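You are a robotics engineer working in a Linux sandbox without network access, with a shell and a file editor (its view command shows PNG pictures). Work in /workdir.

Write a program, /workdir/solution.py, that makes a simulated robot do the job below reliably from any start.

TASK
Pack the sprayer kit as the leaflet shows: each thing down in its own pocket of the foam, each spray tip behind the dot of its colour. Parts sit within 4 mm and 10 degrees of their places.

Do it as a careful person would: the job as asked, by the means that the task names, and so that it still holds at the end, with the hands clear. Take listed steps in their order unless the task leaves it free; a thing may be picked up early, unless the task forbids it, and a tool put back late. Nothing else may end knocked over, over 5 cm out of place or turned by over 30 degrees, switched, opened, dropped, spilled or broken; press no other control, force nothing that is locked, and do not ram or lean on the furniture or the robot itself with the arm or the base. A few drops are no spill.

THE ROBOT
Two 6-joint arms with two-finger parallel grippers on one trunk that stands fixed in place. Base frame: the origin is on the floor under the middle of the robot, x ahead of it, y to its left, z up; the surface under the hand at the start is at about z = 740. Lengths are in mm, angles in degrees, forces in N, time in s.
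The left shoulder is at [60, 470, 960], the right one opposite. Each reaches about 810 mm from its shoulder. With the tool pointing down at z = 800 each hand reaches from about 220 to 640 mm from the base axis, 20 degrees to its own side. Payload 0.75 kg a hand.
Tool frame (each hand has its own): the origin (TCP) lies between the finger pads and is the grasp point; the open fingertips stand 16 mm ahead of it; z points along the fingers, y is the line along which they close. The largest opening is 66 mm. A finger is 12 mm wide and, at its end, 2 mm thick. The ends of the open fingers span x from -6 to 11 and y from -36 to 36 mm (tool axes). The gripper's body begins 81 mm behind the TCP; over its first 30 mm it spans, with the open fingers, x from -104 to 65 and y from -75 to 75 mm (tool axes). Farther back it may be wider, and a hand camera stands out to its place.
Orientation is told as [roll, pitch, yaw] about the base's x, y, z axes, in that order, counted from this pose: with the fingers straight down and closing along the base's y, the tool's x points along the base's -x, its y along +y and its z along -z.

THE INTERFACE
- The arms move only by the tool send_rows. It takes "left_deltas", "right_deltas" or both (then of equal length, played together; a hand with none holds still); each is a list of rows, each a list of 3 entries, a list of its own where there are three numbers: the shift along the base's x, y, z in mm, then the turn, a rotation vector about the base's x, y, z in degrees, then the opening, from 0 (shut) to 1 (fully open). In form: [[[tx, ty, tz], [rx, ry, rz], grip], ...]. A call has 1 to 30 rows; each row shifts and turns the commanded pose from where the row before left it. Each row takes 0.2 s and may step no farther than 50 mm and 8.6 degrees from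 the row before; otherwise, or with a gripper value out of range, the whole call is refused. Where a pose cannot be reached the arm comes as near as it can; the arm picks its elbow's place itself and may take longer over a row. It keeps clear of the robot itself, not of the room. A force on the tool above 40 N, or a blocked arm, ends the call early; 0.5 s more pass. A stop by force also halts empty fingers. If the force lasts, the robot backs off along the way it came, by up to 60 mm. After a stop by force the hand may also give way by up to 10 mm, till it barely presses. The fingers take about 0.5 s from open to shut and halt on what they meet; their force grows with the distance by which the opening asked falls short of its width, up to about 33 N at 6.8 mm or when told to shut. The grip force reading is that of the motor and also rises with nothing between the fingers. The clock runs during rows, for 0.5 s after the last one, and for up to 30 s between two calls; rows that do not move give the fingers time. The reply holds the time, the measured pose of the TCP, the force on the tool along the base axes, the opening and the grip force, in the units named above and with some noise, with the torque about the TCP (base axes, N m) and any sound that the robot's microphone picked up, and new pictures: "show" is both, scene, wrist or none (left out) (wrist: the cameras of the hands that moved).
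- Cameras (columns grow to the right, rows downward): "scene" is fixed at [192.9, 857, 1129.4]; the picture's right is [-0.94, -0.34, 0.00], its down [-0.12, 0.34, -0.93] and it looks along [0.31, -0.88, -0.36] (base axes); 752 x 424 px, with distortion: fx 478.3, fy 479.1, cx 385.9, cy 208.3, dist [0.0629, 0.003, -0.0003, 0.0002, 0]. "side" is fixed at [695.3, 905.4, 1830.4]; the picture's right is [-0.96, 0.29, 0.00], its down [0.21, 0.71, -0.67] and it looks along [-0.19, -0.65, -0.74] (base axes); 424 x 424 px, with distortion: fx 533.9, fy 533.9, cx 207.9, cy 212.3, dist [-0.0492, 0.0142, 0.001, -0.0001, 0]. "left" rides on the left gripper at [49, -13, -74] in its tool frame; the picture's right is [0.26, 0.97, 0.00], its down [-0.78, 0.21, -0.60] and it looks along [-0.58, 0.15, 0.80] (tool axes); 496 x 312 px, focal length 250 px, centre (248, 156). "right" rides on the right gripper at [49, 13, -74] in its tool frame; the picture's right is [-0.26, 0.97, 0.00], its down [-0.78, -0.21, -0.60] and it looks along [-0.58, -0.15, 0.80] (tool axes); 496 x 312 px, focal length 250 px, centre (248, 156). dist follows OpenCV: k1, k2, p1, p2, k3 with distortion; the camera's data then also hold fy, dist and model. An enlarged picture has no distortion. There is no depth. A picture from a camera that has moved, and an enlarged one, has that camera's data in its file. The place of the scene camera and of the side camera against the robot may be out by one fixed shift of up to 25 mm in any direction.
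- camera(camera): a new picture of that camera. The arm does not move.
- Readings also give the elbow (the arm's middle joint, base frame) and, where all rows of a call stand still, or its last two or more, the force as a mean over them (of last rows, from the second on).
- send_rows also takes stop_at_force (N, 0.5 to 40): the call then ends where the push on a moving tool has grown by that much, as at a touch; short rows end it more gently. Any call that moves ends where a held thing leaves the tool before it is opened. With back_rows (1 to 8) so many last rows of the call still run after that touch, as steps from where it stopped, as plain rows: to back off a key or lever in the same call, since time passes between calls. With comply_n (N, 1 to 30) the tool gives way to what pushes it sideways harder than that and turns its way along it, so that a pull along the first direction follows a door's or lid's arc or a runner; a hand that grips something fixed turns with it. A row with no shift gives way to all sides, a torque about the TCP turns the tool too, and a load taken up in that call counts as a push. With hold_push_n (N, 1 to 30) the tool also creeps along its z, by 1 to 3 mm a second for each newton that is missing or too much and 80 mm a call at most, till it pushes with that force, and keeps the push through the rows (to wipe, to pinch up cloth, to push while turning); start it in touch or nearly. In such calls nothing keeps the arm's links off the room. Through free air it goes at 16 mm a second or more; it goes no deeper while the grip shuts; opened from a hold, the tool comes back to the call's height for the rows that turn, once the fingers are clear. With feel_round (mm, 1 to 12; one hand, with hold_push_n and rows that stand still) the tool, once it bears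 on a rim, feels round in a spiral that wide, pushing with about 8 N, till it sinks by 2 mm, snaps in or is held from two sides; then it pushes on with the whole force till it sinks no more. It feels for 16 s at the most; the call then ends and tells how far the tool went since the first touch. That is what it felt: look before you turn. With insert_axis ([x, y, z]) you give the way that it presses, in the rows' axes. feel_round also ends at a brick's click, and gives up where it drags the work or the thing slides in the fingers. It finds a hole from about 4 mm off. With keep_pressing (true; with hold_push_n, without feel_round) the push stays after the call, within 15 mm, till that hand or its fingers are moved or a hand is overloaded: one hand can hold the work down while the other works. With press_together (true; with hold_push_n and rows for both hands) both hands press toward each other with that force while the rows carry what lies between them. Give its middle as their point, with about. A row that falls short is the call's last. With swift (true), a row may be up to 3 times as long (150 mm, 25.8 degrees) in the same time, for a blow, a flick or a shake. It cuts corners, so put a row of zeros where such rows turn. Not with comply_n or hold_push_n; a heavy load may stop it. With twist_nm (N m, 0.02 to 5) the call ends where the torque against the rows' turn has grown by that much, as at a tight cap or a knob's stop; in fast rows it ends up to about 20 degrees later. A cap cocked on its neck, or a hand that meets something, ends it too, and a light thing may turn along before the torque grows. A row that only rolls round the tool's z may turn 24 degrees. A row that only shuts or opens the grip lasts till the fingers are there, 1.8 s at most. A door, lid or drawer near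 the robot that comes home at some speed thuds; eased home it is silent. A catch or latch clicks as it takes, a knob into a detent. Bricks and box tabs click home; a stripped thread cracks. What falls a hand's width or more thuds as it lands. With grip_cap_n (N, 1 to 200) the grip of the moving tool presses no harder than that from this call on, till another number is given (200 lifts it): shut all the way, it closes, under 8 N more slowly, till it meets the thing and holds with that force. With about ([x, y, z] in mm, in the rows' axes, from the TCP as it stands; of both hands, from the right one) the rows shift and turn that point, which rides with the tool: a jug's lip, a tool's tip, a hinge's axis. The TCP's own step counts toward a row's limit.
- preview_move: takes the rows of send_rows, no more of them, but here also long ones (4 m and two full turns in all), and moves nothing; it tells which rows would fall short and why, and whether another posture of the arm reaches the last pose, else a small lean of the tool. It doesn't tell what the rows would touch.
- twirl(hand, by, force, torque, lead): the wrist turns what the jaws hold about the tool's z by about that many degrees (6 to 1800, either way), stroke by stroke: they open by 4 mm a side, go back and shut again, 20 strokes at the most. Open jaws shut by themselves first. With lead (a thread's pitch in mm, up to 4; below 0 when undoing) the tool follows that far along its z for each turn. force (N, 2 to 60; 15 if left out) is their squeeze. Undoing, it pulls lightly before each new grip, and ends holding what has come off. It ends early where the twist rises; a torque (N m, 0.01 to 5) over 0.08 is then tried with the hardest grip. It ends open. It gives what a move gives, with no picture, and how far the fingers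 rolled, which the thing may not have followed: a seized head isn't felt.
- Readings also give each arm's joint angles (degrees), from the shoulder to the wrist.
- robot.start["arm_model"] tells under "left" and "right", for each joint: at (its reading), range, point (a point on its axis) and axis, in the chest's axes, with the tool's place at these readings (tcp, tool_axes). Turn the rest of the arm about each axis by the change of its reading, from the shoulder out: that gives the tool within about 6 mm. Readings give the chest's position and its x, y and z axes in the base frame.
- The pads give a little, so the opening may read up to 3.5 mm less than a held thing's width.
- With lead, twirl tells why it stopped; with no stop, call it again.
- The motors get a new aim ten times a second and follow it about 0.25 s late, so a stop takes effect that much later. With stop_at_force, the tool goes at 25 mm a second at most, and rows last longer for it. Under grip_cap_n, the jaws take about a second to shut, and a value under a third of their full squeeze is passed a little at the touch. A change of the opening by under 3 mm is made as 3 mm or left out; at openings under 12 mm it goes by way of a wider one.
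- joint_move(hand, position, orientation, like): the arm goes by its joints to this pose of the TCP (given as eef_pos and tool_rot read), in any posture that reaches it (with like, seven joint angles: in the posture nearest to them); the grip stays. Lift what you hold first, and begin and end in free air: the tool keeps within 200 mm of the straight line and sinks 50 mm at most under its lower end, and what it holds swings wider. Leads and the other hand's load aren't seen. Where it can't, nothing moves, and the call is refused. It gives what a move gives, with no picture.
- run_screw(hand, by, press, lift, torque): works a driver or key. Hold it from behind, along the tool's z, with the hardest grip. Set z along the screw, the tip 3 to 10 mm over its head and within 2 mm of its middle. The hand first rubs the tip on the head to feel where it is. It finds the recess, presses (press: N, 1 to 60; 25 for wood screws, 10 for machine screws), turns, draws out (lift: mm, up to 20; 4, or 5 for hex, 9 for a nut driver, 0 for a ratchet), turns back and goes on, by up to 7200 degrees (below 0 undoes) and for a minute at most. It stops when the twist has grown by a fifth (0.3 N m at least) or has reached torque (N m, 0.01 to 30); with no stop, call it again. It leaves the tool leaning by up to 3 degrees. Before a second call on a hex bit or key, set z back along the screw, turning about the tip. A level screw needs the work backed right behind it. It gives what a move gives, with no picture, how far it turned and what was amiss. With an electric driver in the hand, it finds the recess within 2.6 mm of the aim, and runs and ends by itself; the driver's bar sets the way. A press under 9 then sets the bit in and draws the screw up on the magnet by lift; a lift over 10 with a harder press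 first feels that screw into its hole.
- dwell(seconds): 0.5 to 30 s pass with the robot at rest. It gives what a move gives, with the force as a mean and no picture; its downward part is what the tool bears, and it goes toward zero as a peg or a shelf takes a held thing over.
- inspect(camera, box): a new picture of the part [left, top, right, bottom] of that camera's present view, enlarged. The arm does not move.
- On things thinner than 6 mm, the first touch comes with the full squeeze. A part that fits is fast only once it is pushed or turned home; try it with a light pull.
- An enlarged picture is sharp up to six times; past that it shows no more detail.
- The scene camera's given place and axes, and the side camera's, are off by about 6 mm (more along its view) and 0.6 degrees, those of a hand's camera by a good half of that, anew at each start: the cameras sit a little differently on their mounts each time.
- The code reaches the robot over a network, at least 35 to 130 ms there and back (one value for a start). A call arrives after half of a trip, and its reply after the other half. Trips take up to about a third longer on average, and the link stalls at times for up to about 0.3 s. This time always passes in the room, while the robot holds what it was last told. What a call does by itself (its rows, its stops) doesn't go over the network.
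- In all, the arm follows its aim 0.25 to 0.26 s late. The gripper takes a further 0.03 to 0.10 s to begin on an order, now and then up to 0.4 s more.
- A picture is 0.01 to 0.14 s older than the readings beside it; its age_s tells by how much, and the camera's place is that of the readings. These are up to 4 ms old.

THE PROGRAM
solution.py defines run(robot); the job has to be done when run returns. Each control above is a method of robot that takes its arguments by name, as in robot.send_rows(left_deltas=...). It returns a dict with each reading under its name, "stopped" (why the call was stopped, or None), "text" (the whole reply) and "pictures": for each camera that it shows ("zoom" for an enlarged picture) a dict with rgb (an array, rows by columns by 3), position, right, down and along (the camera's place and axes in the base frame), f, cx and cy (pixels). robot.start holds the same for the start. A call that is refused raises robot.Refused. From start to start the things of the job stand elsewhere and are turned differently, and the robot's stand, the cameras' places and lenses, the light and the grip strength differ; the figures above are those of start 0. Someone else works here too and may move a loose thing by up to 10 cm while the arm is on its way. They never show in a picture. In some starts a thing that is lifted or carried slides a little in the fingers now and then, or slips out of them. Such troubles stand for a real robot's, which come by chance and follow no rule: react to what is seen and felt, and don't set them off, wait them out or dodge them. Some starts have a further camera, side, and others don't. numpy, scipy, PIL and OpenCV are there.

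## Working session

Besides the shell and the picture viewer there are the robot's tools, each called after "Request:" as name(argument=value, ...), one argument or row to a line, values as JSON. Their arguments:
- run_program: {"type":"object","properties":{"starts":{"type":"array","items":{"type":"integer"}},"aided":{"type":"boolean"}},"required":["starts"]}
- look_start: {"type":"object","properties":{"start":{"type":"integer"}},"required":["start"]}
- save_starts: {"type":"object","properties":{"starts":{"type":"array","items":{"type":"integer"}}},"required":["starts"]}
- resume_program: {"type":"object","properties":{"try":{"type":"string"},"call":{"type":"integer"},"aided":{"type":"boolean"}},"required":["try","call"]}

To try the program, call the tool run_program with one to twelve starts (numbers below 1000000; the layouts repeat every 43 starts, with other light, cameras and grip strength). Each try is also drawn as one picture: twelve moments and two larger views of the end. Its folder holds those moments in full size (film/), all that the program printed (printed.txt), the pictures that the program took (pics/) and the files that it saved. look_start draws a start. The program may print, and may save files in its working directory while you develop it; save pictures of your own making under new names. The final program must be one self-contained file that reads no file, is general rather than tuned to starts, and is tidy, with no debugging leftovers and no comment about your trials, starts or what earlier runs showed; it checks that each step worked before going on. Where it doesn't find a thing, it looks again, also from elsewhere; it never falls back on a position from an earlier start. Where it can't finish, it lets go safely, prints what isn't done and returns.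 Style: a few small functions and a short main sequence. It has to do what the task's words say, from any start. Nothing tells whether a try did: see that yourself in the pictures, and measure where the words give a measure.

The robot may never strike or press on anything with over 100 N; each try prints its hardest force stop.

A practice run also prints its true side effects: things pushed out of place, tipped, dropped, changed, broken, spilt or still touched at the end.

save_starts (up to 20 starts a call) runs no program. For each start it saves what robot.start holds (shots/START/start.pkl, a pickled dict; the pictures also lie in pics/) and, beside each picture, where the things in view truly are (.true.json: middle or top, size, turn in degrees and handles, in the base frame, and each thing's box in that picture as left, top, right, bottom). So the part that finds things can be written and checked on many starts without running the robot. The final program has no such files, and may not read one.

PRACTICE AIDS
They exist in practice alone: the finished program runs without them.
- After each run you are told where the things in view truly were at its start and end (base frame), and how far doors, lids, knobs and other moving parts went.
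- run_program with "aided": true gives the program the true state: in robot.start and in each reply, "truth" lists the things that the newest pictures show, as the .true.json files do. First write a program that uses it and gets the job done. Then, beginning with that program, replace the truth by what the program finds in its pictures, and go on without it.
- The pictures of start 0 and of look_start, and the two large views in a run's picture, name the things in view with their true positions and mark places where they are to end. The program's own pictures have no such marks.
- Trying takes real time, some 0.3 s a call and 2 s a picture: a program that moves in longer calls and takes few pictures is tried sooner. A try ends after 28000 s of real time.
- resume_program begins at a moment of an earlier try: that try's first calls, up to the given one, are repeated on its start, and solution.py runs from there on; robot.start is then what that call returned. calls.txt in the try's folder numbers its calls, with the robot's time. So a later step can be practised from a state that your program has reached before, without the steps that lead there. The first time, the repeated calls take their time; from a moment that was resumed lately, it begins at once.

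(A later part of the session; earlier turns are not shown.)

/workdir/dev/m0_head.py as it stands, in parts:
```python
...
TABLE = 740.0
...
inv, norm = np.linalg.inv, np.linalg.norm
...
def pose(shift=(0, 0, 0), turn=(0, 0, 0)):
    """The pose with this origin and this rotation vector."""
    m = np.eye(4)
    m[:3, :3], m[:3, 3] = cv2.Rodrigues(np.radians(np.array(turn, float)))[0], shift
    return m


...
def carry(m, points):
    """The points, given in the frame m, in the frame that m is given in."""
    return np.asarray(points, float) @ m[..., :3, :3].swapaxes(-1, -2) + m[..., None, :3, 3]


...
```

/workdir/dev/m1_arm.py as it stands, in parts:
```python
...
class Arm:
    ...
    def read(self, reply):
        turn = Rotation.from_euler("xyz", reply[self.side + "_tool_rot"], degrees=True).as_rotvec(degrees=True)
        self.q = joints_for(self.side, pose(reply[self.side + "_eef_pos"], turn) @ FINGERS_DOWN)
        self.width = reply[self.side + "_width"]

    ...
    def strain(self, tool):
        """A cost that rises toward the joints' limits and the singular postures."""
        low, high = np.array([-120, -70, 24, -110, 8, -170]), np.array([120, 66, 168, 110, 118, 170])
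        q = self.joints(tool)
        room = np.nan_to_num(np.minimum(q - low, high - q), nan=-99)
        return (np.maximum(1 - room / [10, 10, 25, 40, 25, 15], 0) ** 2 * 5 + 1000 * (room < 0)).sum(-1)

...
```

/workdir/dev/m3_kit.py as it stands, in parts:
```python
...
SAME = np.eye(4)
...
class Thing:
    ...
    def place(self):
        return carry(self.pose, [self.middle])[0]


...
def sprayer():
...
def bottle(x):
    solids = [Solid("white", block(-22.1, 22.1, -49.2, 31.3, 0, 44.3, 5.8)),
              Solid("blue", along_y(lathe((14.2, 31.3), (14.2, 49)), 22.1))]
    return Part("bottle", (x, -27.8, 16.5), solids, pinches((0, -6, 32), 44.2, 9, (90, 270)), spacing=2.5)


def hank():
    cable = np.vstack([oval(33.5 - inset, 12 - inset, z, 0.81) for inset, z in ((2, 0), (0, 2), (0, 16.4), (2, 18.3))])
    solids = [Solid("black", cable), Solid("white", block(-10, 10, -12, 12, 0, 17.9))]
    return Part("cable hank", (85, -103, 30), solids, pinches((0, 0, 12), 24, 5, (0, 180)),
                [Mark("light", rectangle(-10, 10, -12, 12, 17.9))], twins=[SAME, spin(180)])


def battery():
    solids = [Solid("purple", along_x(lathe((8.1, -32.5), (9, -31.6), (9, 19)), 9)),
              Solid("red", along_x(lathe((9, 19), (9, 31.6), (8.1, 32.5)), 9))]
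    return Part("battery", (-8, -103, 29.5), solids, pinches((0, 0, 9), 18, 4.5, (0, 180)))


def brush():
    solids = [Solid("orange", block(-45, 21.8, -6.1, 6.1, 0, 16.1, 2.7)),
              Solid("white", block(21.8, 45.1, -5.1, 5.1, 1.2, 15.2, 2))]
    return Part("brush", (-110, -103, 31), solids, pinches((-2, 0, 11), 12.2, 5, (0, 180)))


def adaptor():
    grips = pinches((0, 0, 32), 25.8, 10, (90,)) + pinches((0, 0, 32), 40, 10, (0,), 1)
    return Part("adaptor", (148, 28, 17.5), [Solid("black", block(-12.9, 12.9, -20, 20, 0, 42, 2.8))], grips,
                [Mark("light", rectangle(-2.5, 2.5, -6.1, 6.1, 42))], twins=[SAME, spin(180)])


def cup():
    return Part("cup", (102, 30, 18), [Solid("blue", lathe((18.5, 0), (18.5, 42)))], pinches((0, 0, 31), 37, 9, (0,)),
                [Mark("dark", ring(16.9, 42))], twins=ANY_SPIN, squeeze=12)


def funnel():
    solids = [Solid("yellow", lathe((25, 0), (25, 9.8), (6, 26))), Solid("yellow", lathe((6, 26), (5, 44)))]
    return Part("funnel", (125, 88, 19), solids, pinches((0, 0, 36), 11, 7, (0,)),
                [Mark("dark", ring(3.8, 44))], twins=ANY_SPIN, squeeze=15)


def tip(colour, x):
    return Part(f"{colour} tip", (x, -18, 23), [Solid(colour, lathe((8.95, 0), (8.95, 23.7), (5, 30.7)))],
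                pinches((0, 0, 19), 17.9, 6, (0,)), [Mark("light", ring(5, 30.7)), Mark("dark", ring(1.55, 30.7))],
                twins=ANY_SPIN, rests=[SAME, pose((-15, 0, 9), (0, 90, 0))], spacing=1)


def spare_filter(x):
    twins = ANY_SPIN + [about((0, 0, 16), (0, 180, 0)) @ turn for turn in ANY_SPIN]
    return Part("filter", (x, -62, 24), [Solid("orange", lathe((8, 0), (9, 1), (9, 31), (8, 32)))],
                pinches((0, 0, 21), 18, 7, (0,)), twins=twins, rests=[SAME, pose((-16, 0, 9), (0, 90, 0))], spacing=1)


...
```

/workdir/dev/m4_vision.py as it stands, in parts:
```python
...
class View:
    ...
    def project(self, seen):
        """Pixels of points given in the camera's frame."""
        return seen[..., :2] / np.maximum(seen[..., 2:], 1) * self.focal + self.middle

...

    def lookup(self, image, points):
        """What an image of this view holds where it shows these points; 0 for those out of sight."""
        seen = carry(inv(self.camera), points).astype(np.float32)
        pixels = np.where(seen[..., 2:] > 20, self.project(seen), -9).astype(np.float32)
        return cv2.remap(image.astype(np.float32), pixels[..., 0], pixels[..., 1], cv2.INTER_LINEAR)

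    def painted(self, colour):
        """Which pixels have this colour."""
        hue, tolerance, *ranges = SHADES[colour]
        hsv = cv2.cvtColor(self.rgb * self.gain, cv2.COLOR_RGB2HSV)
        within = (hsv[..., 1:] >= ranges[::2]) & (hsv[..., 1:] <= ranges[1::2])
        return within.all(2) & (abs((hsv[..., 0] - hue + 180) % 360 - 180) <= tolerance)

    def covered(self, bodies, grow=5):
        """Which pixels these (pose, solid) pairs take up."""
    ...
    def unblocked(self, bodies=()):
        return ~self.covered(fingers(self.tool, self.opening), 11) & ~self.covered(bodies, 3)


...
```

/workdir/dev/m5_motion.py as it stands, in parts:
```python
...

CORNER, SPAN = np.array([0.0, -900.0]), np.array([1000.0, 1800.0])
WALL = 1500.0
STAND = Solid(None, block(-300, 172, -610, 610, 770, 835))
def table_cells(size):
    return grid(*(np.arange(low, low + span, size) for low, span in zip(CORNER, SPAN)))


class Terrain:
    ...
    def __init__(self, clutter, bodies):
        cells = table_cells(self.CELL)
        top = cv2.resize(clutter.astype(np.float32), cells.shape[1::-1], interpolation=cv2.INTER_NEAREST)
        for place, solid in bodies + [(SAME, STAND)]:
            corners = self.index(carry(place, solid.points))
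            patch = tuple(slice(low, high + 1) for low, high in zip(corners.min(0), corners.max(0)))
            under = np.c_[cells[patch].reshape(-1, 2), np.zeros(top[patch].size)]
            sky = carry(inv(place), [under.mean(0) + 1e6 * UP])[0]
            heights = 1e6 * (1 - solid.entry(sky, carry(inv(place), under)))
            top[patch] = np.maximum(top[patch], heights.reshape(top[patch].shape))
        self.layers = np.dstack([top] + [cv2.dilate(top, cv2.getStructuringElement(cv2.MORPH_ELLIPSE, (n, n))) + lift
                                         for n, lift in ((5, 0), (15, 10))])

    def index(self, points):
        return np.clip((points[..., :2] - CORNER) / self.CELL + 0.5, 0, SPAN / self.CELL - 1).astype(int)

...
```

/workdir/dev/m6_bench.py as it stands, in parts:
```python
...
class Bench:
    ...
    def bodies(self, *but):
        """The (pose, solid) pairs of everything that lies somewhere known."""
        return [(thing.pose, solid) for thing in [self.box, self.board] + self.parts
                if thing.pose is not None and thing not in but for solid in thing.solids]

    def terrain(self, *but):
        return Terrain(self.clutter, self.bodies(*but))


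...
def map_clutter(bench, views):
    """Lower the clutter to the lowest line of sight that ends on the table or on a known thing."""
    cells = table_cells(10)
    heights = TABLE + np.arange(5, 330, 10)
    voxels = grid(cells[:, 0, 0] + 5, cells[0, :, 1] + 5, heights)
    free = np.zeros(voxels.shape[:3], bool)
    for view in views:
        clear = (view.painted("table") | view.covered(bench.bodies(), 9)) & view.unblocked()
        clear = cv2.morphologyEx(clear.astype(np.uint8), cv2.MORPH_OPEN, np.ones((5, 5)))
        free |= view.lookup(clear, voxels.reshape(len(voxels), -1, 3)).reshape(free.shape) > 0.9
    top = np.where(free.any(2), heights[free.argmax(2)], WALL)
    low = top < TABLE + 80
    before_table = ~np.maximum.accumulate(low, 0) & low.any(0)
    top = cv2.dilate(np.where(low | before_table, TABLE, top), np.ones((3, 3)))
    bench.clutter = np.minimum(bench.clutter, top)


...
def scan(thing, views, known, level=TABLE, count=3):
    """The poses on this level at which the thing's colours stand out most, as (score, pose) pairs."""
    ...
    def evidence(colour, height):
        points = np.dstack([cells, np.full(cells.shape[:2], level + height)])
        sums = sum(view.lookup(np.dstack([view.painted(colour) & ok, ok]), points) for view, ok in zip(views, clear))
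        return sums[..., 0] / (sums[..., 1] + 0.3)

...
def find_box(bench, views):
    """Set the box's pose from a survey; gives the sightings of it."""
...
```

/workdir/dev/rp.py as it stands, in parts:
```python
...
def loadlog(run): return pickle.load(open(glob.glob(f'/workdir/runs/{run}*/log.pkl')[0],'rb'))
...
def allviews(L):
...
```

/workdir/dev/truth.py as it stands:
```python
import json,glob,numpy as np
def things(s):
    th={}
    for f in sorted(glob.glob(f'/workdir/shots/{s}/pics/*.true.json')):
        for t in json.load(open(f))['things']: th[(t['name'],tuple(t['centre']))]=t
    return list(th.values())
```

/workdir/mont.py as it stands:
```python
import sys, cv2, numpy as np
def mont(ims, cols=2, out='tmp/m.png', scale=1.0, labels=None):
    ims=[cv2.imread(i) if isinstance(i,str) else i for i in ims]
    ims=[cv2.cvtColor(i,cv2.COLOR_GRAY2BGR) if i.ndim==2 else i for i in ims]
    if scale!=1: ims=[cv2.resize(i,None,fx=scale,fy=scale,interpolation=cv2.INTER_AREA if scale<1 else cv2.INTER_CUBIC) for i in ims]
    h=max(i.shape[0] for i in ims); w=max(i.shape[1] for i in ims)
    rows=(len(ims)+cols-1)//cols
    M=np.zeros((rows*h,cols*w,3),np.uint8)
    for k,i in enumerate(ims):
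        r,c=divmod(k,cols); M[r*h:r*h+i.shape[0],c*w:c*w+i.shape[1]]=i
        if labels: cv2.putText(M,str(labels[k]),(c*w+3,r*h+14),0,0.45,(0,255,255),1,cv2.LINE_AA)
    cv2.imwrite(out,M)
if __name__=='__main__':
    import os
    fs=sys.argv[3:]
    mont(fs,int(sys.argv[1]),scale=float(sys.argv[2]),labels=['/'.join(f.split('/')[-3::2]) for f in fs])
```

Request:
run_program(
  starts=[8,5,15,2,13,7],
  aided=true,
)

```text
start 8: the program ran to its end; ended at 254 s after 94 calls; force stops 0; side effects: none; picture: runs/020_start8/film.png
truly, at the start (base frame, mm): kit box middle [389.0, 19.0, 772.0], turned 82.0 degrees; cordless sprayer middle [468.0, 355.0, 764.0], turned -90.0 degrees; refill bottle middle [414.0, 287.0, 762.0], turned -75.0 degrees; refill bottle middle [287.0, 280.0, 762.0], turned -92.0 degrees; cleaning brush middle [268.0, 492.0, 748.0], turned -62.0 degrees; spare battery middle [239.0, -523.0, 749.0], turned -170.0 degrees; banded cable hank middle [305.0, 387.0, 749.0], turned -86.0 degrees; small funnel middle [487.0, -493.0, 762.0], turned 12.0 degrees; dosing cup middle [539.0, -274.0, 761.0], turned -112.0 degrees; charging adaptor middle [375.0, -443.0, 761.0], turned 127.0 degrees; spray tip middle [400.0, -280.0, 755.0], turned -108.0 degrees; spray tip middle [522.0, -398.0, 755.0], turned -76.0 degrees; spray tip middle [421.0, -213.0, 755.0], turned -77.0 degrees; spare filter middle [310.0, -501.0, 756.0], turned 61.0 degrees; spare filter middle [202.0, -225.0, 749.0], turned -91.0 degrees; kitting board middle [278.0, -310.0, 746.0], turned -90.0 degrees
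truly, at the end (base frame, mm): kit box middle [389.0, 19.0, 772.0], turned 82.0 degrees; cordless sprayer middle [468.0, 355.0, 764.0], turned -90.0 degrees; refill bottle middle [414.0, 287.0, 762.0], turned -75.0 degrees; refill bottle middle [287.0, 280.0, 762.0], turned -92.0 degrees; cleaning brush middle [268.0, 492.0, 748.0], turned -62.0 degrees; spare battery middle [239.0, -523.0, 749.0], turned -170.0 degrees; banded cable hank middle [305.0, 387.0, 749.0], turned -86.0 degrees; small funnel middle [487.0, -493.0, 762.0], turned 12.0 degrees; dosing cup middle [539.0, -274.0, 761.0], turned -112.0 degrees; charging adaptor middle [375.0, -443.0, 761.0], turned 127.0 degrees; spray tip middle [400.0, -280.0, 755.0], turned -108.0 degrees; spray tip middle [522.0, -398.0, 755.0], turned -76.0 degrees; spray tip middle [421.0, -213.0, 755.0], turned -77.0 degrees; spare filter middle [310.0, -501.0, 756.0], turned 61.0 degrees; spare filter middle [202.0, -225.0, 749.0], turned -91.0 degrees; leaflet middle [735.0, 74.0, 873.0], turned -81.0 degrees
['l', 'r', 'l', 'l', 'r', 'l', 'l', 'r']
24 rms 0.71 box [392.1  14.1] 80.80727944871713
cpu 22 s, 95 calls

start 5: the program ran to its end; ended at 249 s after 94 calls; force stops 0; side effects: none; picture: runs/020_start5/film.png
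truly, at the start (base frame, mm): kit box middle [483.0, -81.0, 772.0], turned -89.0 degrees; cordless sprayer middle [568.0, 275.0, 764.0], turned -90.0 degrees; refill bottle middle [461.0, 181.0, 762.0], turned -119.0 degrees; refill bottle middle [337.0, 233.0, 762.0], turned 117.0 degrees; cleaning brush middle [399.0, 402.0, 748.0], turned 39.0 degrees; spare battery middle [330.0, -456.0, 757.0], turned 50.0 degrees; banded cable hank middle [247.0, 227.0, 749.0], turned -86.0 degrees; small funnel middle [605.0, -332.0, 762.0], turned -165.0 degrees; dosing cup middle [596.0, -416.0, 761.0], turned -18.0 degrees; charging adaptor middle [524.0, -337.0, 761.0], turned -146.0 degrees; spray tip middle [504.0, -400.0, 755.0], turned -139.0 degrees; spray tip middle [579.0, -524.0, 755.0], turned -102.0 degrees; spray tip middle [307.0, -292.0, 755.0], turned -63.0 degrees; spare filter middle [520.0, -512.0, 756.0], turned 20.0 degrees; spare filter middle [296.0, -209.0, 756.0], turned 63.0 degrees; kitting board middle [340.0, -453.0, 746.0], turned -105.0 degrees
truly, at the end (base frame, mm): kit box middle [483.0, -81.0, 772.0], turned -89.0 degrees; cordless sprayer middle [568.0, 275.0, 764.0], turned -90.0 degrees; refill bottle middle [461.0, 181.0, 762.0], turned -119.0 degrees; refill bottle middle [337.0, 233.0, 762.0], turned 117.0 degrees; cleaning brush middle [399.0, 402.0, 748.0], turned 39.0 degrees; spare battery middle [330.0, -456.0, 757.0], turned 50.0 degrees; banded cable hank middle [247.0, 227.0, 749.0], turned -86.0 degrees; small funnel middle [605.0, -332.0, 762.0], turned -165.0 degrees; dosing cup middle [596.0, -416.0, 761.0], turned -18.0 degrees; charging adaptor middle [524.0, -337.0, 761.0], turned -146.0 degrees; spray tip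 middle [504.0, -400.0, 755.0], turned -139.0 degrees; spray tip middle [579.0, -524.0, 755.0], turned -102.0 degrees; spray tip middle [307.0, -292.0, 755.0], turned -63.0 degrees; spare filter middle [520.0, -512.0, 756.0], turned 20.0 degrees; spare filter middle [296.0, -209.0, 756.0], turned 63.0 degrees; leaflet middle [775.0, -69.0, 873.0], turned -87.0 degrees
['l', 'r', 'r', 'l', 'r', 'r', 'l', 'r']
24 rms 0.58 box [478.8 -79.8] -89.06941946648863
cpu 22 s, 95 calls

start 15: the program ran to its end; ended at 251 s after 94 calls; force stops 0; side effects: none; picture: runs/020_start15/film.png
truly, at the start (base frame, mm): kit box middle [547.0, 33.0, 772.0], turned 89.0 degrees; cordless sprayer middle [609.0, 362.0, 764.0], turned -84.0 degrees; refill bottle middle [580.0, 279.0, 762.0], turned -115.0 degrees; refill bottle middle [378.0, 315.0, 762.0], turned -16.0 degrees; cleaning brush middle [451.0, 426.0, 748.0], turned 51.0 degrees; spare battery middle [657.0, -450.0, 749.0], turned -152.0 degrees; banded cable hank middle [456.0, 287.0, 749.0], turned 75.0 degrees; small funnel middle [686.0, -241.0, 762.0], turned 59.0 degrees; dosing cup middle [572.0, -425.0, 761.0], turned -164.0 degrees; charging adaptor middle [613.0, -207.0, 761.0], turned 138.0 degrees; spray tip middle [628.0, -321.0, 755.0], turned -105.0 degrees; spray tip middle [624.0, -380.0, 755.0], turned -119.0 degrees; spray tip middle [554.0, -281.0, 755.0], turned -137.0 degrees; spare filter middle [437.0, -178.0, 749.0], turned -6.0 degrees; spare filter middle [680.0, -336.0, 756.0], turned -174.0 degrees; kitting board middle [440.0, -315.0, 746.0], turned -96.0 degrees
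truly, at the end (base frame, mm): kit box middle [547.0, 33.0, 772.0], turned 89.0 degrees; cordless sprayer middle [609.0, 362.0, 764.0], turned -84.0 degrees; refill bottle middle [580.0, 279.0, 762.0], turned -115.0 degrees; refill bottle middle [378.0, 315.0, 762.0], turned -16.0 degrees; cleaning brush middle [451.0, 426.0, 748.0], turned 51.0 degrees; spare battery middle [657.0, -450.0, 749.0], turned -152.0 degrees; banded cable hank middle [456.0, 287.0, 749.0], turned 75.0 degrees; small funnel middle [686.0, -241.0, 762.0], turned 59.0 degrees; dosing cup middle [572.0, -425.0, 761.0], turned -164.0 degrees; charging adaptor middle [613.0, -207.0, 761.0], turned 138.0 degrees; spray tip middle [628.0, -321.0, 755.0], turned -105.0 degrees; spray tip middle [624.0, -380.0, 755.0], turned -119.0 degrees; spray tip middle [554.0, -281.0, 755.0], turned -137.0 degrees; spare filter middle [437.0, -178.0, 749.0], turned -6.0 degrees; spare filter middle [680.0, -336.0, 756.0], turned -174.0 degrees; kitting board middle [440.0, -315.0, 746.0], turned -96.0 degrees
['l', 'r', 'l', 'r', 'l', 'l', 'r', 'r']
24 rms 0.76 box [550.8  35.3] 89.35438857423082
cpu 22 s, 95 calls

start 2: the program ran to its end; ended at 270 s after 99 calls; force stops 0; side effects: none; picture: runs/020_start2/film.png
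truly, at the start (base frame, mm): kit box middle [396.0, -131.0, 772.0], turned -88.0 degrees; cordless sprayer middle [522.0, 246.0, 764.0], turned -103.0 degrees; refill bottle middle [398.0, 125.0, 762.0], turned -76.0 degrees; refill bottle middle [298.0, 127.0, 762.0], turned 6.0 degrees; cleaning brush middle [361.0, 293.0, 748.0], turned 69.0 degrees; spare battery middle [386.0, -633.0, 749.0], turned 123.0 degrees; banded cable hank middle [336.0, 386.0, 749.0], turned -169.0 degrees; small funnel middle [521.0, -382.0, 762.0], turned -71.0 degrees; dosing cup middle [475.0, -674.0, 761.0], turned 78.0 degrees; charging adaptor middle [603.0, -189.0, 761.0], turned -90.0 degrees; spray tip middle [422.0, -430.0, 755.0], turned 89.0 degrees; spray tip middle [421.0, -565.0, 755.0], turned -111.0 degrees; spray tip middle [461.0, -409.0, 755.0], turned -120.0 degrees; spare filter middle [517.0, -530.0, 756.0], turned -30.0 degrees; spare filter middle [622.0, -380.0, 756.0], turned 107.0 degrees; kitting board middle [328.0, -460.0, 746.0], turned -90.0 degrees
truly, at the end (base frame, mm): kit box middle [396.0, -131.0, 772.0], turned -88.0 degrees; cordless sprayer middle [522.0, 246.0, 764.0], turned -103.0 degrees; refill bottle middle [398.0, 125.0, 762.0], turned -76.0 degrees; refill bottle middle [298.0, 127.0, 762.0], turned 6.0 degrees; cleaning brush middle [361.0, 293.0, 748.0], turned 69.0 degrees; spare battery middle [386.0, -633.0, 749.0], turned 123.0 degrees; banded cable hank middle [336.0, 386.0, 749.0], turned -169.0 degrees; small funnel middle [521.0, -382.0, 762.0], turned -71.0 degrees; dosing cup middle [475.0, -674.0, 761.0], turned 78.0 degrees; charging adaptor middle [603.0, -189.0, 761.0], turned -90.0 degrees; spray tip middle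 [422.0, -430.0, 755.0], turned 89.0 degrees; spray tip middle [421.0, -565.0, 755.0], turned -111.0 degrees; spray tip middle [461.0, -409.0, 755.0], turned -120.0 degrees; spare filter middle [517.0, -530.0, 756.0], turned -30.0 degrees; spare filter middle [622.0, -380.0, 756.0], turned 107.0 degrees; kitting board middle [328.0, -460.0, 746.0], turned -90.0 degrees
['r', 'l', 'r', 'r', 'r', 'r', 'r', 'l']
24 rms 0.65 box [ 395.5 -130.2] -87.19715687204275
cpu 23 s, 100 calls

start 13: the program ran to its end; ended at 113 s after 56 calls; force stops 1, the hardest at 40 N; side effects: none; picture: runs/020_start13/film.png
truly, at the start (base frame, mm): kit box middle [542.0, -7.0, 772.0], turned -91.0 degrees; cordless sprayer middle [611.0, 356.0, 764.0], turned -85.0 degrees; refill bottle middle [559.0, 229.0, 762.0], turned -74.0 degrees; refill bottle middle [428.0, 237.0, 762.0], turned 101.0 degrees; cleaning brush middle [441.0, 433.0, 748.0], turned 137.0 degrees; spare battery middle [380.0, -520.0, 749.0], turned 114.0 degrees; banded cable hank middle [448.0, 320.0, 749.0], turned -37.0 degrees; small funnel middle [624.0, -340.0, 762.0], turned -160.0 degrees; dosing cup middle [557.0, -524.0, 761.0], turned -166.0 degrees; charging adaptor middle [582.0, -247.0, 761.0], turned 76.0 degrees; spray tip middle [542.0, -339.0, 755.0], turned 57.0 degrees; spray tip middle [638.0, -455.0, 755.0], turned -53.0 degrees; spray tip middle [685.0, -271.0, 755.0], turned -123.0 degrees; spare filter middle [376.0, 0.0, 756.0], turned -37.0 degrees; spare filter middle [406.0, -379.0, 764.0], turned -72.0 degrees; kitting board middle [417.0, -322.0, 746.0], turned -87.0 degrees
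truly, at the end (base frame, mm): kit box middle [542.0, -7.0, 772.0], turned -91.0 degrees; cordless sprayer middle [611.0, 356.0, 764.0], turned -85.0 degrees; refill bottle middle [559.0, 229.0, 762.0], turned -74.0 degrees; refill bottle middle [428.0, 237.0, 762.0], turned 101.0 degrees; cleaning brush middle [441.0, 433.0, 748.0], turned 137.0 degrees; spare battery middle [380.0, -520.0, 749.0], turned 114.0 degrees; banded cable hank middle [448.0, 320.0, 749.0], turned -37.0 degrees; small funnel middle [624.0, -340.0, 762.0], turned -160.0 degrees; dosing cup middle [557.0, -524.0, 761.0], turned -166.0 degrees; charging adaptor middle [582.0, -247.0, 761.0], turned 76.0 degrees; spray tip middle [542.0, -339.0, 755.0], turned 57.0 degrees; spray tip middle [638.0, -455.0, 755.0], turned -53.0 degrees; spray tip middle [685.0, -271.0, 755.0], turned -123.0 degrees; spare filter middle [376.0, 0.0, 756.0], turned -37.0 degrees; spare filter middle [406.0, -379.0, 764.0], turned -72.0 degrees; leaflet middle [840.0, 61.0, 873.0], turned -93.0 degrees
['l', 'r', 'r', 'l', 'l', 'l', 'r', 'r']
Traceback (most recent call last):
  File "solution.py", line 883, in run
    try: _run(_Log(robot))
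         ~~~~^^^^^^^^^^^^^
  File "solution.py", line 860, in run
    add_sightings(bench, study_box(bench, arm), sightings)
    ~~~~~~~~~~~~~^^^^^^^^^^^^^^^^^^^^^^^^^^^^^^^^^^^^^^^^^
  File "solution.py", line 824, in add_sightings
    for view in views:
                ^^^^^
  File "solution.py", line 845, in study_box
    travel(arm, arm.tool_at(q), terrain)
    ~~~~~~^^^^^^^^^^^^^^^^^^^^^^^^^^^^^^
  File "solution.py", line 649, in travel
    arm.step(target, min((0, 3, 6, 10, 16, 24, 34), key=risk))
    ~~~~~~~~^^^^^^^^^^^^^^^^^^^^^^^^^^^^^^^^^^^^^^^^^^^^^^^^^^
  File "solution.py", line 167, in step
    self.send(joint_path(self.q, target, arch, shares) + self.sag + push * self.FRICTION)
    ~~~~~~~~~^^^^^^^^^^^^^^^^^^^^^^^^^^^^^^^^^^^^^^^^^^^^^^^^^^^^^^^^^^^^^^^^^^^^^^^^^^^^
  File "solution.py", line 158, in send
    raise Trouble(f"the {self.side} arm was stopped: {reply['stopped']}")
<run_path>.Trouble: the right arm was stopped: stopped in row 5 (right hand): the force on the tool passed its limit at 40 N (the readings are from after the stop); the commanded pose is now the measured one

cpu 8 s, 57 calls

start 7: the program ran to its end; ended at 253 s after 95 calls; force stops 0; side effects: none; picture: runs/020_start7/film.png
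truly, at the start (base frame, mm): kit box middle [482.0, 4.0, 772.0], turned -94.0 degrees; cordless sprayer middle [569.0, 343.0, 764.0], turned -97.0 degrees; refill bottle middle [477.0, 276.0, 762.0], turned -95.0 degrees; refill bottle middle [357.0, 251.0, 762.0], turned 91.0 degrees; cleaning brush middle [479.0, 510.0, 748.0], turned -30.0 degrees; spare battery middle [417.0, -482.0, 749.0], turned 28.0 degrees; banded cable hank middle [411.0, 374.0, 749.0], turned -110.0 degrees; small funnel middle [583.0, -245.0, 762.0], turned -88.0 degrees; dosing cup middle [586.0, -466.0, 761.0], turned 71.0 degrees; charging adaptor middle [669.0, -246.0, 761.0], turned -154.0 degrees; spray tip middle [473.0, -257.0, 755.0], turned -105.0 degrees; spray tip middle [533.0, -341.0, 755.0], turned -85.0 degrees; spray tip middle [526.0, -262.0, 755.0], turned 12.0 degrees; spare filter middle [466.0, -346.0, 756.0], turned -46.0 degrees; spare filter middle [605.0, -405.0, 756.0], turned 46.0 degrees; kitting board middle [378.0, -310.0, 746.0], turned -90.0 degrees
truly, at the end (base frame, mm): kit box middle [482.0, 4.0, 772.0], turned -94.0 degrees; cordless sprayer middle [569.0, 343.0, 764.0], turned -97.0 degrees; refill bottle middle [477.0, 276.0, 762.0], turned -95.0 degrees; refill bottle middle [357.0, 251.0, 762.0], turned 91.0 degrees; cleaning brush middle [479.0, 510.0, 748.0], turned -30.0 degrees; spare battery middle [417.0, -482.0, 749.0], turned 28.0 degrees; banded cable hank middle [411.0, 374.0, 749.0], turned -110.0 degrees; small funnel middle [583.0, -245.0, 762.0], turned -88.0 degrees; dosing cup middle [586.0, -466.0, 761.0], turned 71.0 degrees; charging adaptor middle [669.0, -246.0, 761.0], turned -154.0 degrees; spray tip middle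 [473.0, -257.0, 755.0], turned -105.0 degrees; spray tip middle [533.0, -341.0, 755.0], turned -85.0 degrees; spray tip middle [526.0, -262.0, 755.0], turned 12.0 degrees; spare filter middle [466.0, -346.0, 756.0], turned -46.0 degrees; spare filter middle [605.0, -405.0, 756.0], turned 46.0 degrees; leaflet middle [809.0, 42.0, 873.0], turned -88.0 degrees
['l', 'r', 'l', 'r', 'l', 'r', 'l', 'l']
24 rms 0.84 box [485.5   7.6] -93.89743911236488
cpu 22 s, 96 calls
```

```bash
cd /workdir; cat > dev/v1.py <<'E'
exec(open('dev/rp.py').read())
L=loadlog('020_start13')
for n,k,r in L[-5:]:
    if n=='send_rows': print(len(k.get('right_deltas',[])),r['right_eef_pos'],r['right_joint angles'],r['right_ft_force'],r['left_eef_pos'],r['right_elbow'])
print(np.array([x[0]+x[1] for x in L[-1][1]['right_deltas']])[:8])
ims=[]
for s in (13,8,5,15,2,7):
    b,V=allviews(loadlog(f'020_start{s}')); SV=[v for v in V if v.tag[0]=='survey']
    if b.box.pose is None: find_box(b,SV)
    map_clutter(b,SV); T=b.terrain()
    im=cv2.applyColorMap(np.clip((T.layers[::-1,::-1,0]-740)*.7,0,255).astype(np.uint8),cv2.COLORMAP_TURBO); ims.append(im)
mont(ims,3,scale=.55)
E
python3 dev/v1.py
```

```text
30 [497.2, 35.7, 920.2] [48.5, 55.6, 0.0, 30.8, 2.6, 67.5, 53.6] [-15.6, -17.8, -1.6] [274.1, 424.5, 1092.0] [246.0, -260.1, 1079.9]
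14 [519.6, 50.9, 871.3] [45.9, 63.7, 0.0, 25.7, 10.6, 60.9, 115.6] [-23.5, -23.6, -0.9] [274.1, 424.5, 1092.1] [264.9, -258.1, 1039.0]
30 [526.0, 38.0, 866.4] [45.9, 61.6, 0.0, 30.5, 6.3, 58.8, 108.6] [-24.5, -24.9, -1.7] [274.1, 424.5, 1092.1] [262.9, -259.9, 1050.2]
[[ 1.54 -2.11 15.43 -0.18 -1.81  0.88]
 [ 2.89 -3.67 -0.09 -1.63 -2.3   1.92]
 [ 4.59 -6.11  0.09 -2.78 -3.71  3.24]
 [ 5.97 -8.49  0.6  -4.01 -4.96  4.61]
 [ 3.45 -5.36  0.75 -2.67 -2.99  3.  ]
 [ 3.45 -5.36  0.75 -2.67 -2.99  3.  ]
 [ 3.65 -6.31  1.39 -3.38 -3.36  3.7 ]
 [ 3.65 -6.31  1.39 -3.38 -3.36  3.7 ]]
```

View /workdir/tmp/m.png

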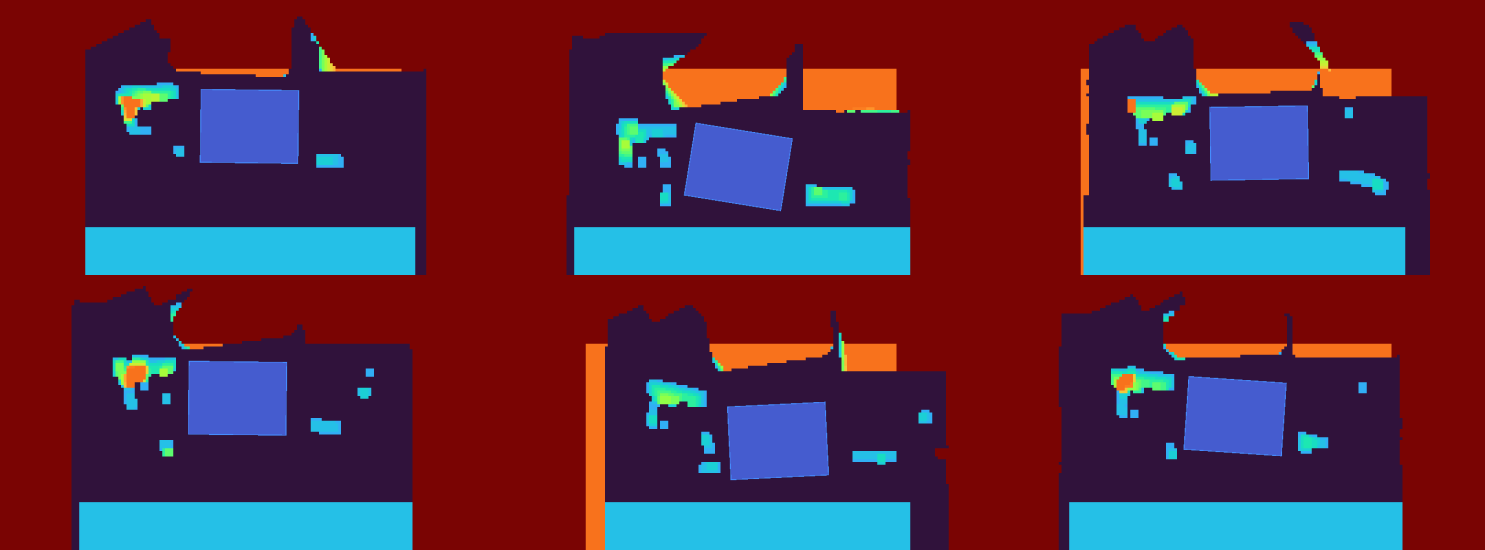

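```bash
cd /workdir; sed -i 's/np.array(\[-120, -70, 24, -110, 8, -170\])/np.array([-120, -70, 32, -110, 8, -170])/' dev/m1_arm.py; cat > dev/v1.py <<'E'
exec(open('dev/rp.py').read())
from truth import things
for s in (13,8,5,15,2,7):
    b,V=allviews(loadlog(f'020_start{s}')); SV=[v for v in V if v.tag[0]=='survey']; T=things(s)
    if b.box.pose is None: find_box(b,SV)
    b.parts=[sprayer(),bottle(0),bottle(0),brush(),battery(),hank(),funnel(),cup(),adaptor(),spare_filter(0),spare_filter(0),tip('red',0),tip('green',0),tip('grey',0)]
    t0=time.time(); out=[]
    for p in [b.board]+b.parts:
        c=scan(p,SV,b.bodies(b.board)+[(SAME,STAND)],count=2); p.pose=c[0][1]
        t=min(T,key=lambda t:norm(np.array(t['centre'][:2])-p.place[:2])); ok=p.name.split()[-1] in t['name']
        yaw=np.degrees(np.arctan2(p.pose[1,0],p.pose[0,0]))
        out.append('%s %.2f/%.2f d%d%s%s'%(p.name[:5],c[0][0],c[1][0],norm(np.array(t['centre'][:2])-p.place[:2]),'' if len(getattr(p,'twins',[]))>5 else ' a%d'%((yaw-t['yaw']+180)%360-180),('' if ok else ' WRONG')+(' lying' if p.pose[2,2]<.5 else '')))
    print(s,'%.0fs'%(time.time()-t0),'; '.join(out))
E
python3 dev/v1.py
```

```text
13 31s board 0.87/0.41 d2 a-178; spray 0.78/0.48 d5 a0; bottl 0.75/0.71 d4 a-2; bottl 0.71/0.41 d0 a-2; brush 0.78/0.40 d4 a1; batte 0.67/0.40 d2 a0; cable 0.59/0.35 d3 a-1; funne 0.80/0.29 d4; cup 0.55/0.42 d2; adapt 0.43/0.41 d8 a-163; filte 0.76/0.68 d4; filte 0.68/0.24 d3; red t 0.81/0.42 d2; green 0.76/0.39 d3; grey  0.84/0.62 d2
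8 29s board 0.88/0.47 d5 a175; spray 0.79/0.54 d14 a0; bottl 0.81/0.76 d7 a2; bottl 0.76/0.42 d8 a-1; brush 0.71/0.52 d7 a-1; batte 0.68/0.42 d7 a-1; cable 0.60/0.34 d8 a1; funne 0.85/0.37 d7; cup 0.64/0.31 d8; adapt 0.55/0.51 d28 a-179 WRONG; filte 0.83/0.74 d2; filte 0.74/0.39 d6; red t 0.84/0.42 d5; green 0.71/0.41 d7; grey  0.87/0.57 d7
5 25s board 0.84/0.43 d4 a-178; spray 0.78/0.43 d3 a0; bottl 0.76/0.75 d4 a2; bottl 0.75/0.47 d8 a0; brush 0.71/0.40 d8 a0; batte 0.56/0.39 d2 a3; cable 0.55/0.35 d7 a-175; funne 0.82/0.42 d3; cup 0.56/0.40 d1; adapt 0.45/0.38 d40 a2 WRONG; filte 0.71/0.58 d3; filte 0.58/0.28 d3; red t 0.79/0.40 d2; green 0.71/0.38 d4; grey  0.83/0.60 d4
15 25s board 0.91/0.45 d5 a-178; spray 0.78/0.51 d7 a3; bottl 0.69/0.68 d7 a-2; bottl 0.68/0.46 d9 a-2; brush 0.76/0.53 d5 a-1; batte 0.69/0.41 d6 a0; cable 0.59/0.34 d5 a3; funne 0.83/0.39 d3; cup 0.52/0.42 d5; adapt 0.61/0.57 d39 a-177 WRONG; filte 0.87/0.78 d6; filte 0.78/0.42 d6; red t 0.79/0.46 d4; green 0.65/0.33 d4; grey  0.85/0.55 d4
2 25s board 0.88/0.48 d1 a-180; spray 0.79/0.52 d1 a0; bottl 0.81/0.76 d2 a0; bottl 0.76/0.46 d4 a-6; brush 0.77/0.47 d3 a0; batte 0.69/0.40 d4 a-2; cable 0.60/0.34 d3 a0; funne 0.87/0.33 d2; cup 0.70/0.40 d2; adapt 0.53/0.46 d57 a178 WRONG; filte 0.73/0.72 d2; filte 0.72/0.40 d2; red t 0.81/0.69 d2; green 0.81/0.45 d4; grey  0.87/0.61 d2
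7 24s board 0.89/0.44 d6 a-180; spray 0.77/0.52 d3 a2; bottl 0.76/0.74 d4 a5; bottl 0.74/0.48 d3 a-1; brush 0.76/0.42 d5 a1; batte 0.69/0.39 d5 a-1; cable 0.59/0.34 d3 a0; funne 0.85/0.43 d6; cup 0.54/0.40 d8; adapt 0.44/0.40 d42 a69 WRONG; filte 0.72/0.52 d9; filte 0.52/0.23 d8; red t 0.82/0.34 d6; green 0.70/0.40 d7; grey  0.84/0.54 d6
```

```bash
cd /workdir; python3 - <<'E'
s=open('dev/m4_vision.py').read()
old=s[s.index("    def lookup(self"):s.index("    def painted(self")]
new='''    def overhead(self, image, size, height):
        """An image of this view laid on a level plane, in table cells of this size; 0 out of sight."""
        cell = np.array([[0, size, CORNER[0]], [size, 0, CORNER[1]], [0, 0, height], [0, 0, 1]])
        lens = np.array([[self.focal, 0, self.middle[0]], [0, self.focal, self.middle[1]], [0, 0, 1]])
        return cv2.warpPerspective(image.astype(np.float32), lens @ inv(self.camera)[:3] @ cell,
                                   np.ceil(SPAN[::-1] / size).astype(int), flags=cv2.INTER_LINEAR | cv2.WARP_INVERSE_MAP)

'''
open('dev/m4_vision.py','w').write(s.replace(old,new))
s=open('dev/m6_bench.py').read()
old=s[s.index('    cells = table_cells(10)\n    heights'):s.index("    top = np.where(free.any(2)")]
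new='''    heights, free = TABLE + np.arange(5, 300, 10), False
    for view in views:
        clear = (view.painted("table") | view.covered(bench.bodies(), 9)) & view.unblocked()
        clear = cv2.morphologyEx(clear.astype(np.uint8), cv2.MORPH_OPEN, np.ones((5, 5)))
        free = free | np.dstack([view.overhead(clear, 10, z) > 0.9 for z in heights])
'''
s=s.replace(old,new)
old=s[s.index('        points = np.dstack([cells, np.full'):s.index("        return sums[..., 0]")]
new='''        sums = sum(view.overhead(np.dstack([view.painted(colour) & ok, ok]), size, level + height)
                   for view, ok in zip(views, clear))
'''
s=s.replace(old,new)
open('dev/m6_bench.py','w').write(s)
s=open('dev/m5_motion.py').read()
s=s.replace("CORNER, SPAN = np.array([0.0, -900.0]), np.array([1000.0, 1800.0])","CORNER, SPAN = np.array([0.0, -850.0]), np.array([900.0, 1700.0])")
s=s.replace('''        top = cv2.resize(clutter.astype(np.float32), cells.shape[1::-1], interpolation=cv2.INTER_NEAREST)
''','''        top = cv2.resize(clutter.astype(np.float32), cells.shape[1::-1], interpolation=cv2.INTER_NEAREST)
        top = np.roll(top, (-2, -2), (0, 1))
''') if False else s
open('dev/m5_motion.py','w').write(s)
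E
cat > dev/v2.py <<'E'
exec(open('dev/rp.py').read())
from truth import things
ims=[]
for s in (13,8,5,15,2,7):
    b,V=allviews(loadlog(f'020_start{s}')); SV=[v for v in V if v.tag[0]=='survey']; T=things(s)
    if b.box.pose is None: find_box(b,SV)
    for nm in('adaptor','cup'):
      t=[t for t in T if nm in t['name']][0]; k=0
      for v in SV:
        c=carry(inv(v.camera),[t['centre']]); q=v.project(c)[0].astype(int)
        if 25<q[0]<470 and 25<q[1]<285 and v.unblocked()[q[1],q[0]] and k<(2 if nm=='adaptor' else 1):
            k+=1; sl=np.s_[q[1]-24:q[1]+24,q[0]-24:q[0]+24]; im=(v.rgb*v.gain*255)[sl]; ims.append(im[...,::-1].clip(0,255).astype(np.uint8))
            h=cv2.cvtColor(im/255,cv2.COLOR_RGB2HSV); ims.append((np.dstack([h[...,1]]*3)*400).clip(0,255).astype(np.uint8))
            m=h[18:30,18:30].reshape(-1,3); print(s,nm,*np.percentile(m,(10,50,90),axis=0).T)
mont(ims,12,scale=2.6)
E
python3 dev/v2.py
```

```text
13 adaptor [133.37 147.78 160.06] [0.02 0.1  0.15] [0.12 0.12 0.17]
13 adaptor [ 38.89 120.59 145.76] [0.02 0.05 0.08] [0.1  0.12 0.37]
13 cup [196.39 198.24 200.45] [0.43 0.57 0.74] [0.19 0.38 0.56]
8 adaptor [111.07 140.54 150.96] [0.03 0.05 0.12] [0.11 0.15 0.17]
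8 adaptor [ 10.52 297.81 347.57] [0.02 0.03 0.06] [0.26 0.28 0.82]
8 cup [194.86 195.85 196.55] [0.49 0.56 0.57] [0.41 0.46 0.5 ]
5 adaptor [ 52.44  98.15 152.7 ] [0.01 0.1  0.19] [0.12 0.16 0.27]
5 adaptor [ 11.5  144.54 351.1 ] [0.02 0.04 0.15] [0.1  0.21 0.28]
5 cup [196.73 200.37 202.35] [0.49 0.55 0.72] [0.21 0.28 0.4 ]
15 adaptor [ 20.31 149.05 287.98] [0.01 0.03 0.12] [0.12 0.16 0.28]
15 adaptor [ 7.5  29.71 93.5 ] [0.02 0.03 0.17] [0.3  0.31 0.86]
15 cup [200.9  203.39 205.38] [0.26 0.28 0.34] [0.26 0.36 0.4 ]
2 adaptor [ 19.81 135.67 348.79] [0.02 0.03 0.08] [0.12 0.16 0.28]
2 adaptor [  4.02  24.55 356.92] [0.02 0.04 0.05] [0.24 0.28 0.82]
2 cup [194.94 197.12 199.26] [0.49 0.56 0.69] [0.19 0.24 0.53]
7 adaptor [ 90.36 152.86 278.04] [0.01 0.02 0.16] [0.16 0.27 0.32]
7 adaptor [ 20.38 111.79 339.39] [0.01 0.02 0.09] [0.19 0.27 0.56]
7 cup [195.97 198.37 200.15] [0.42 0.58 0.69] [0.24 0.27 0.49]
```

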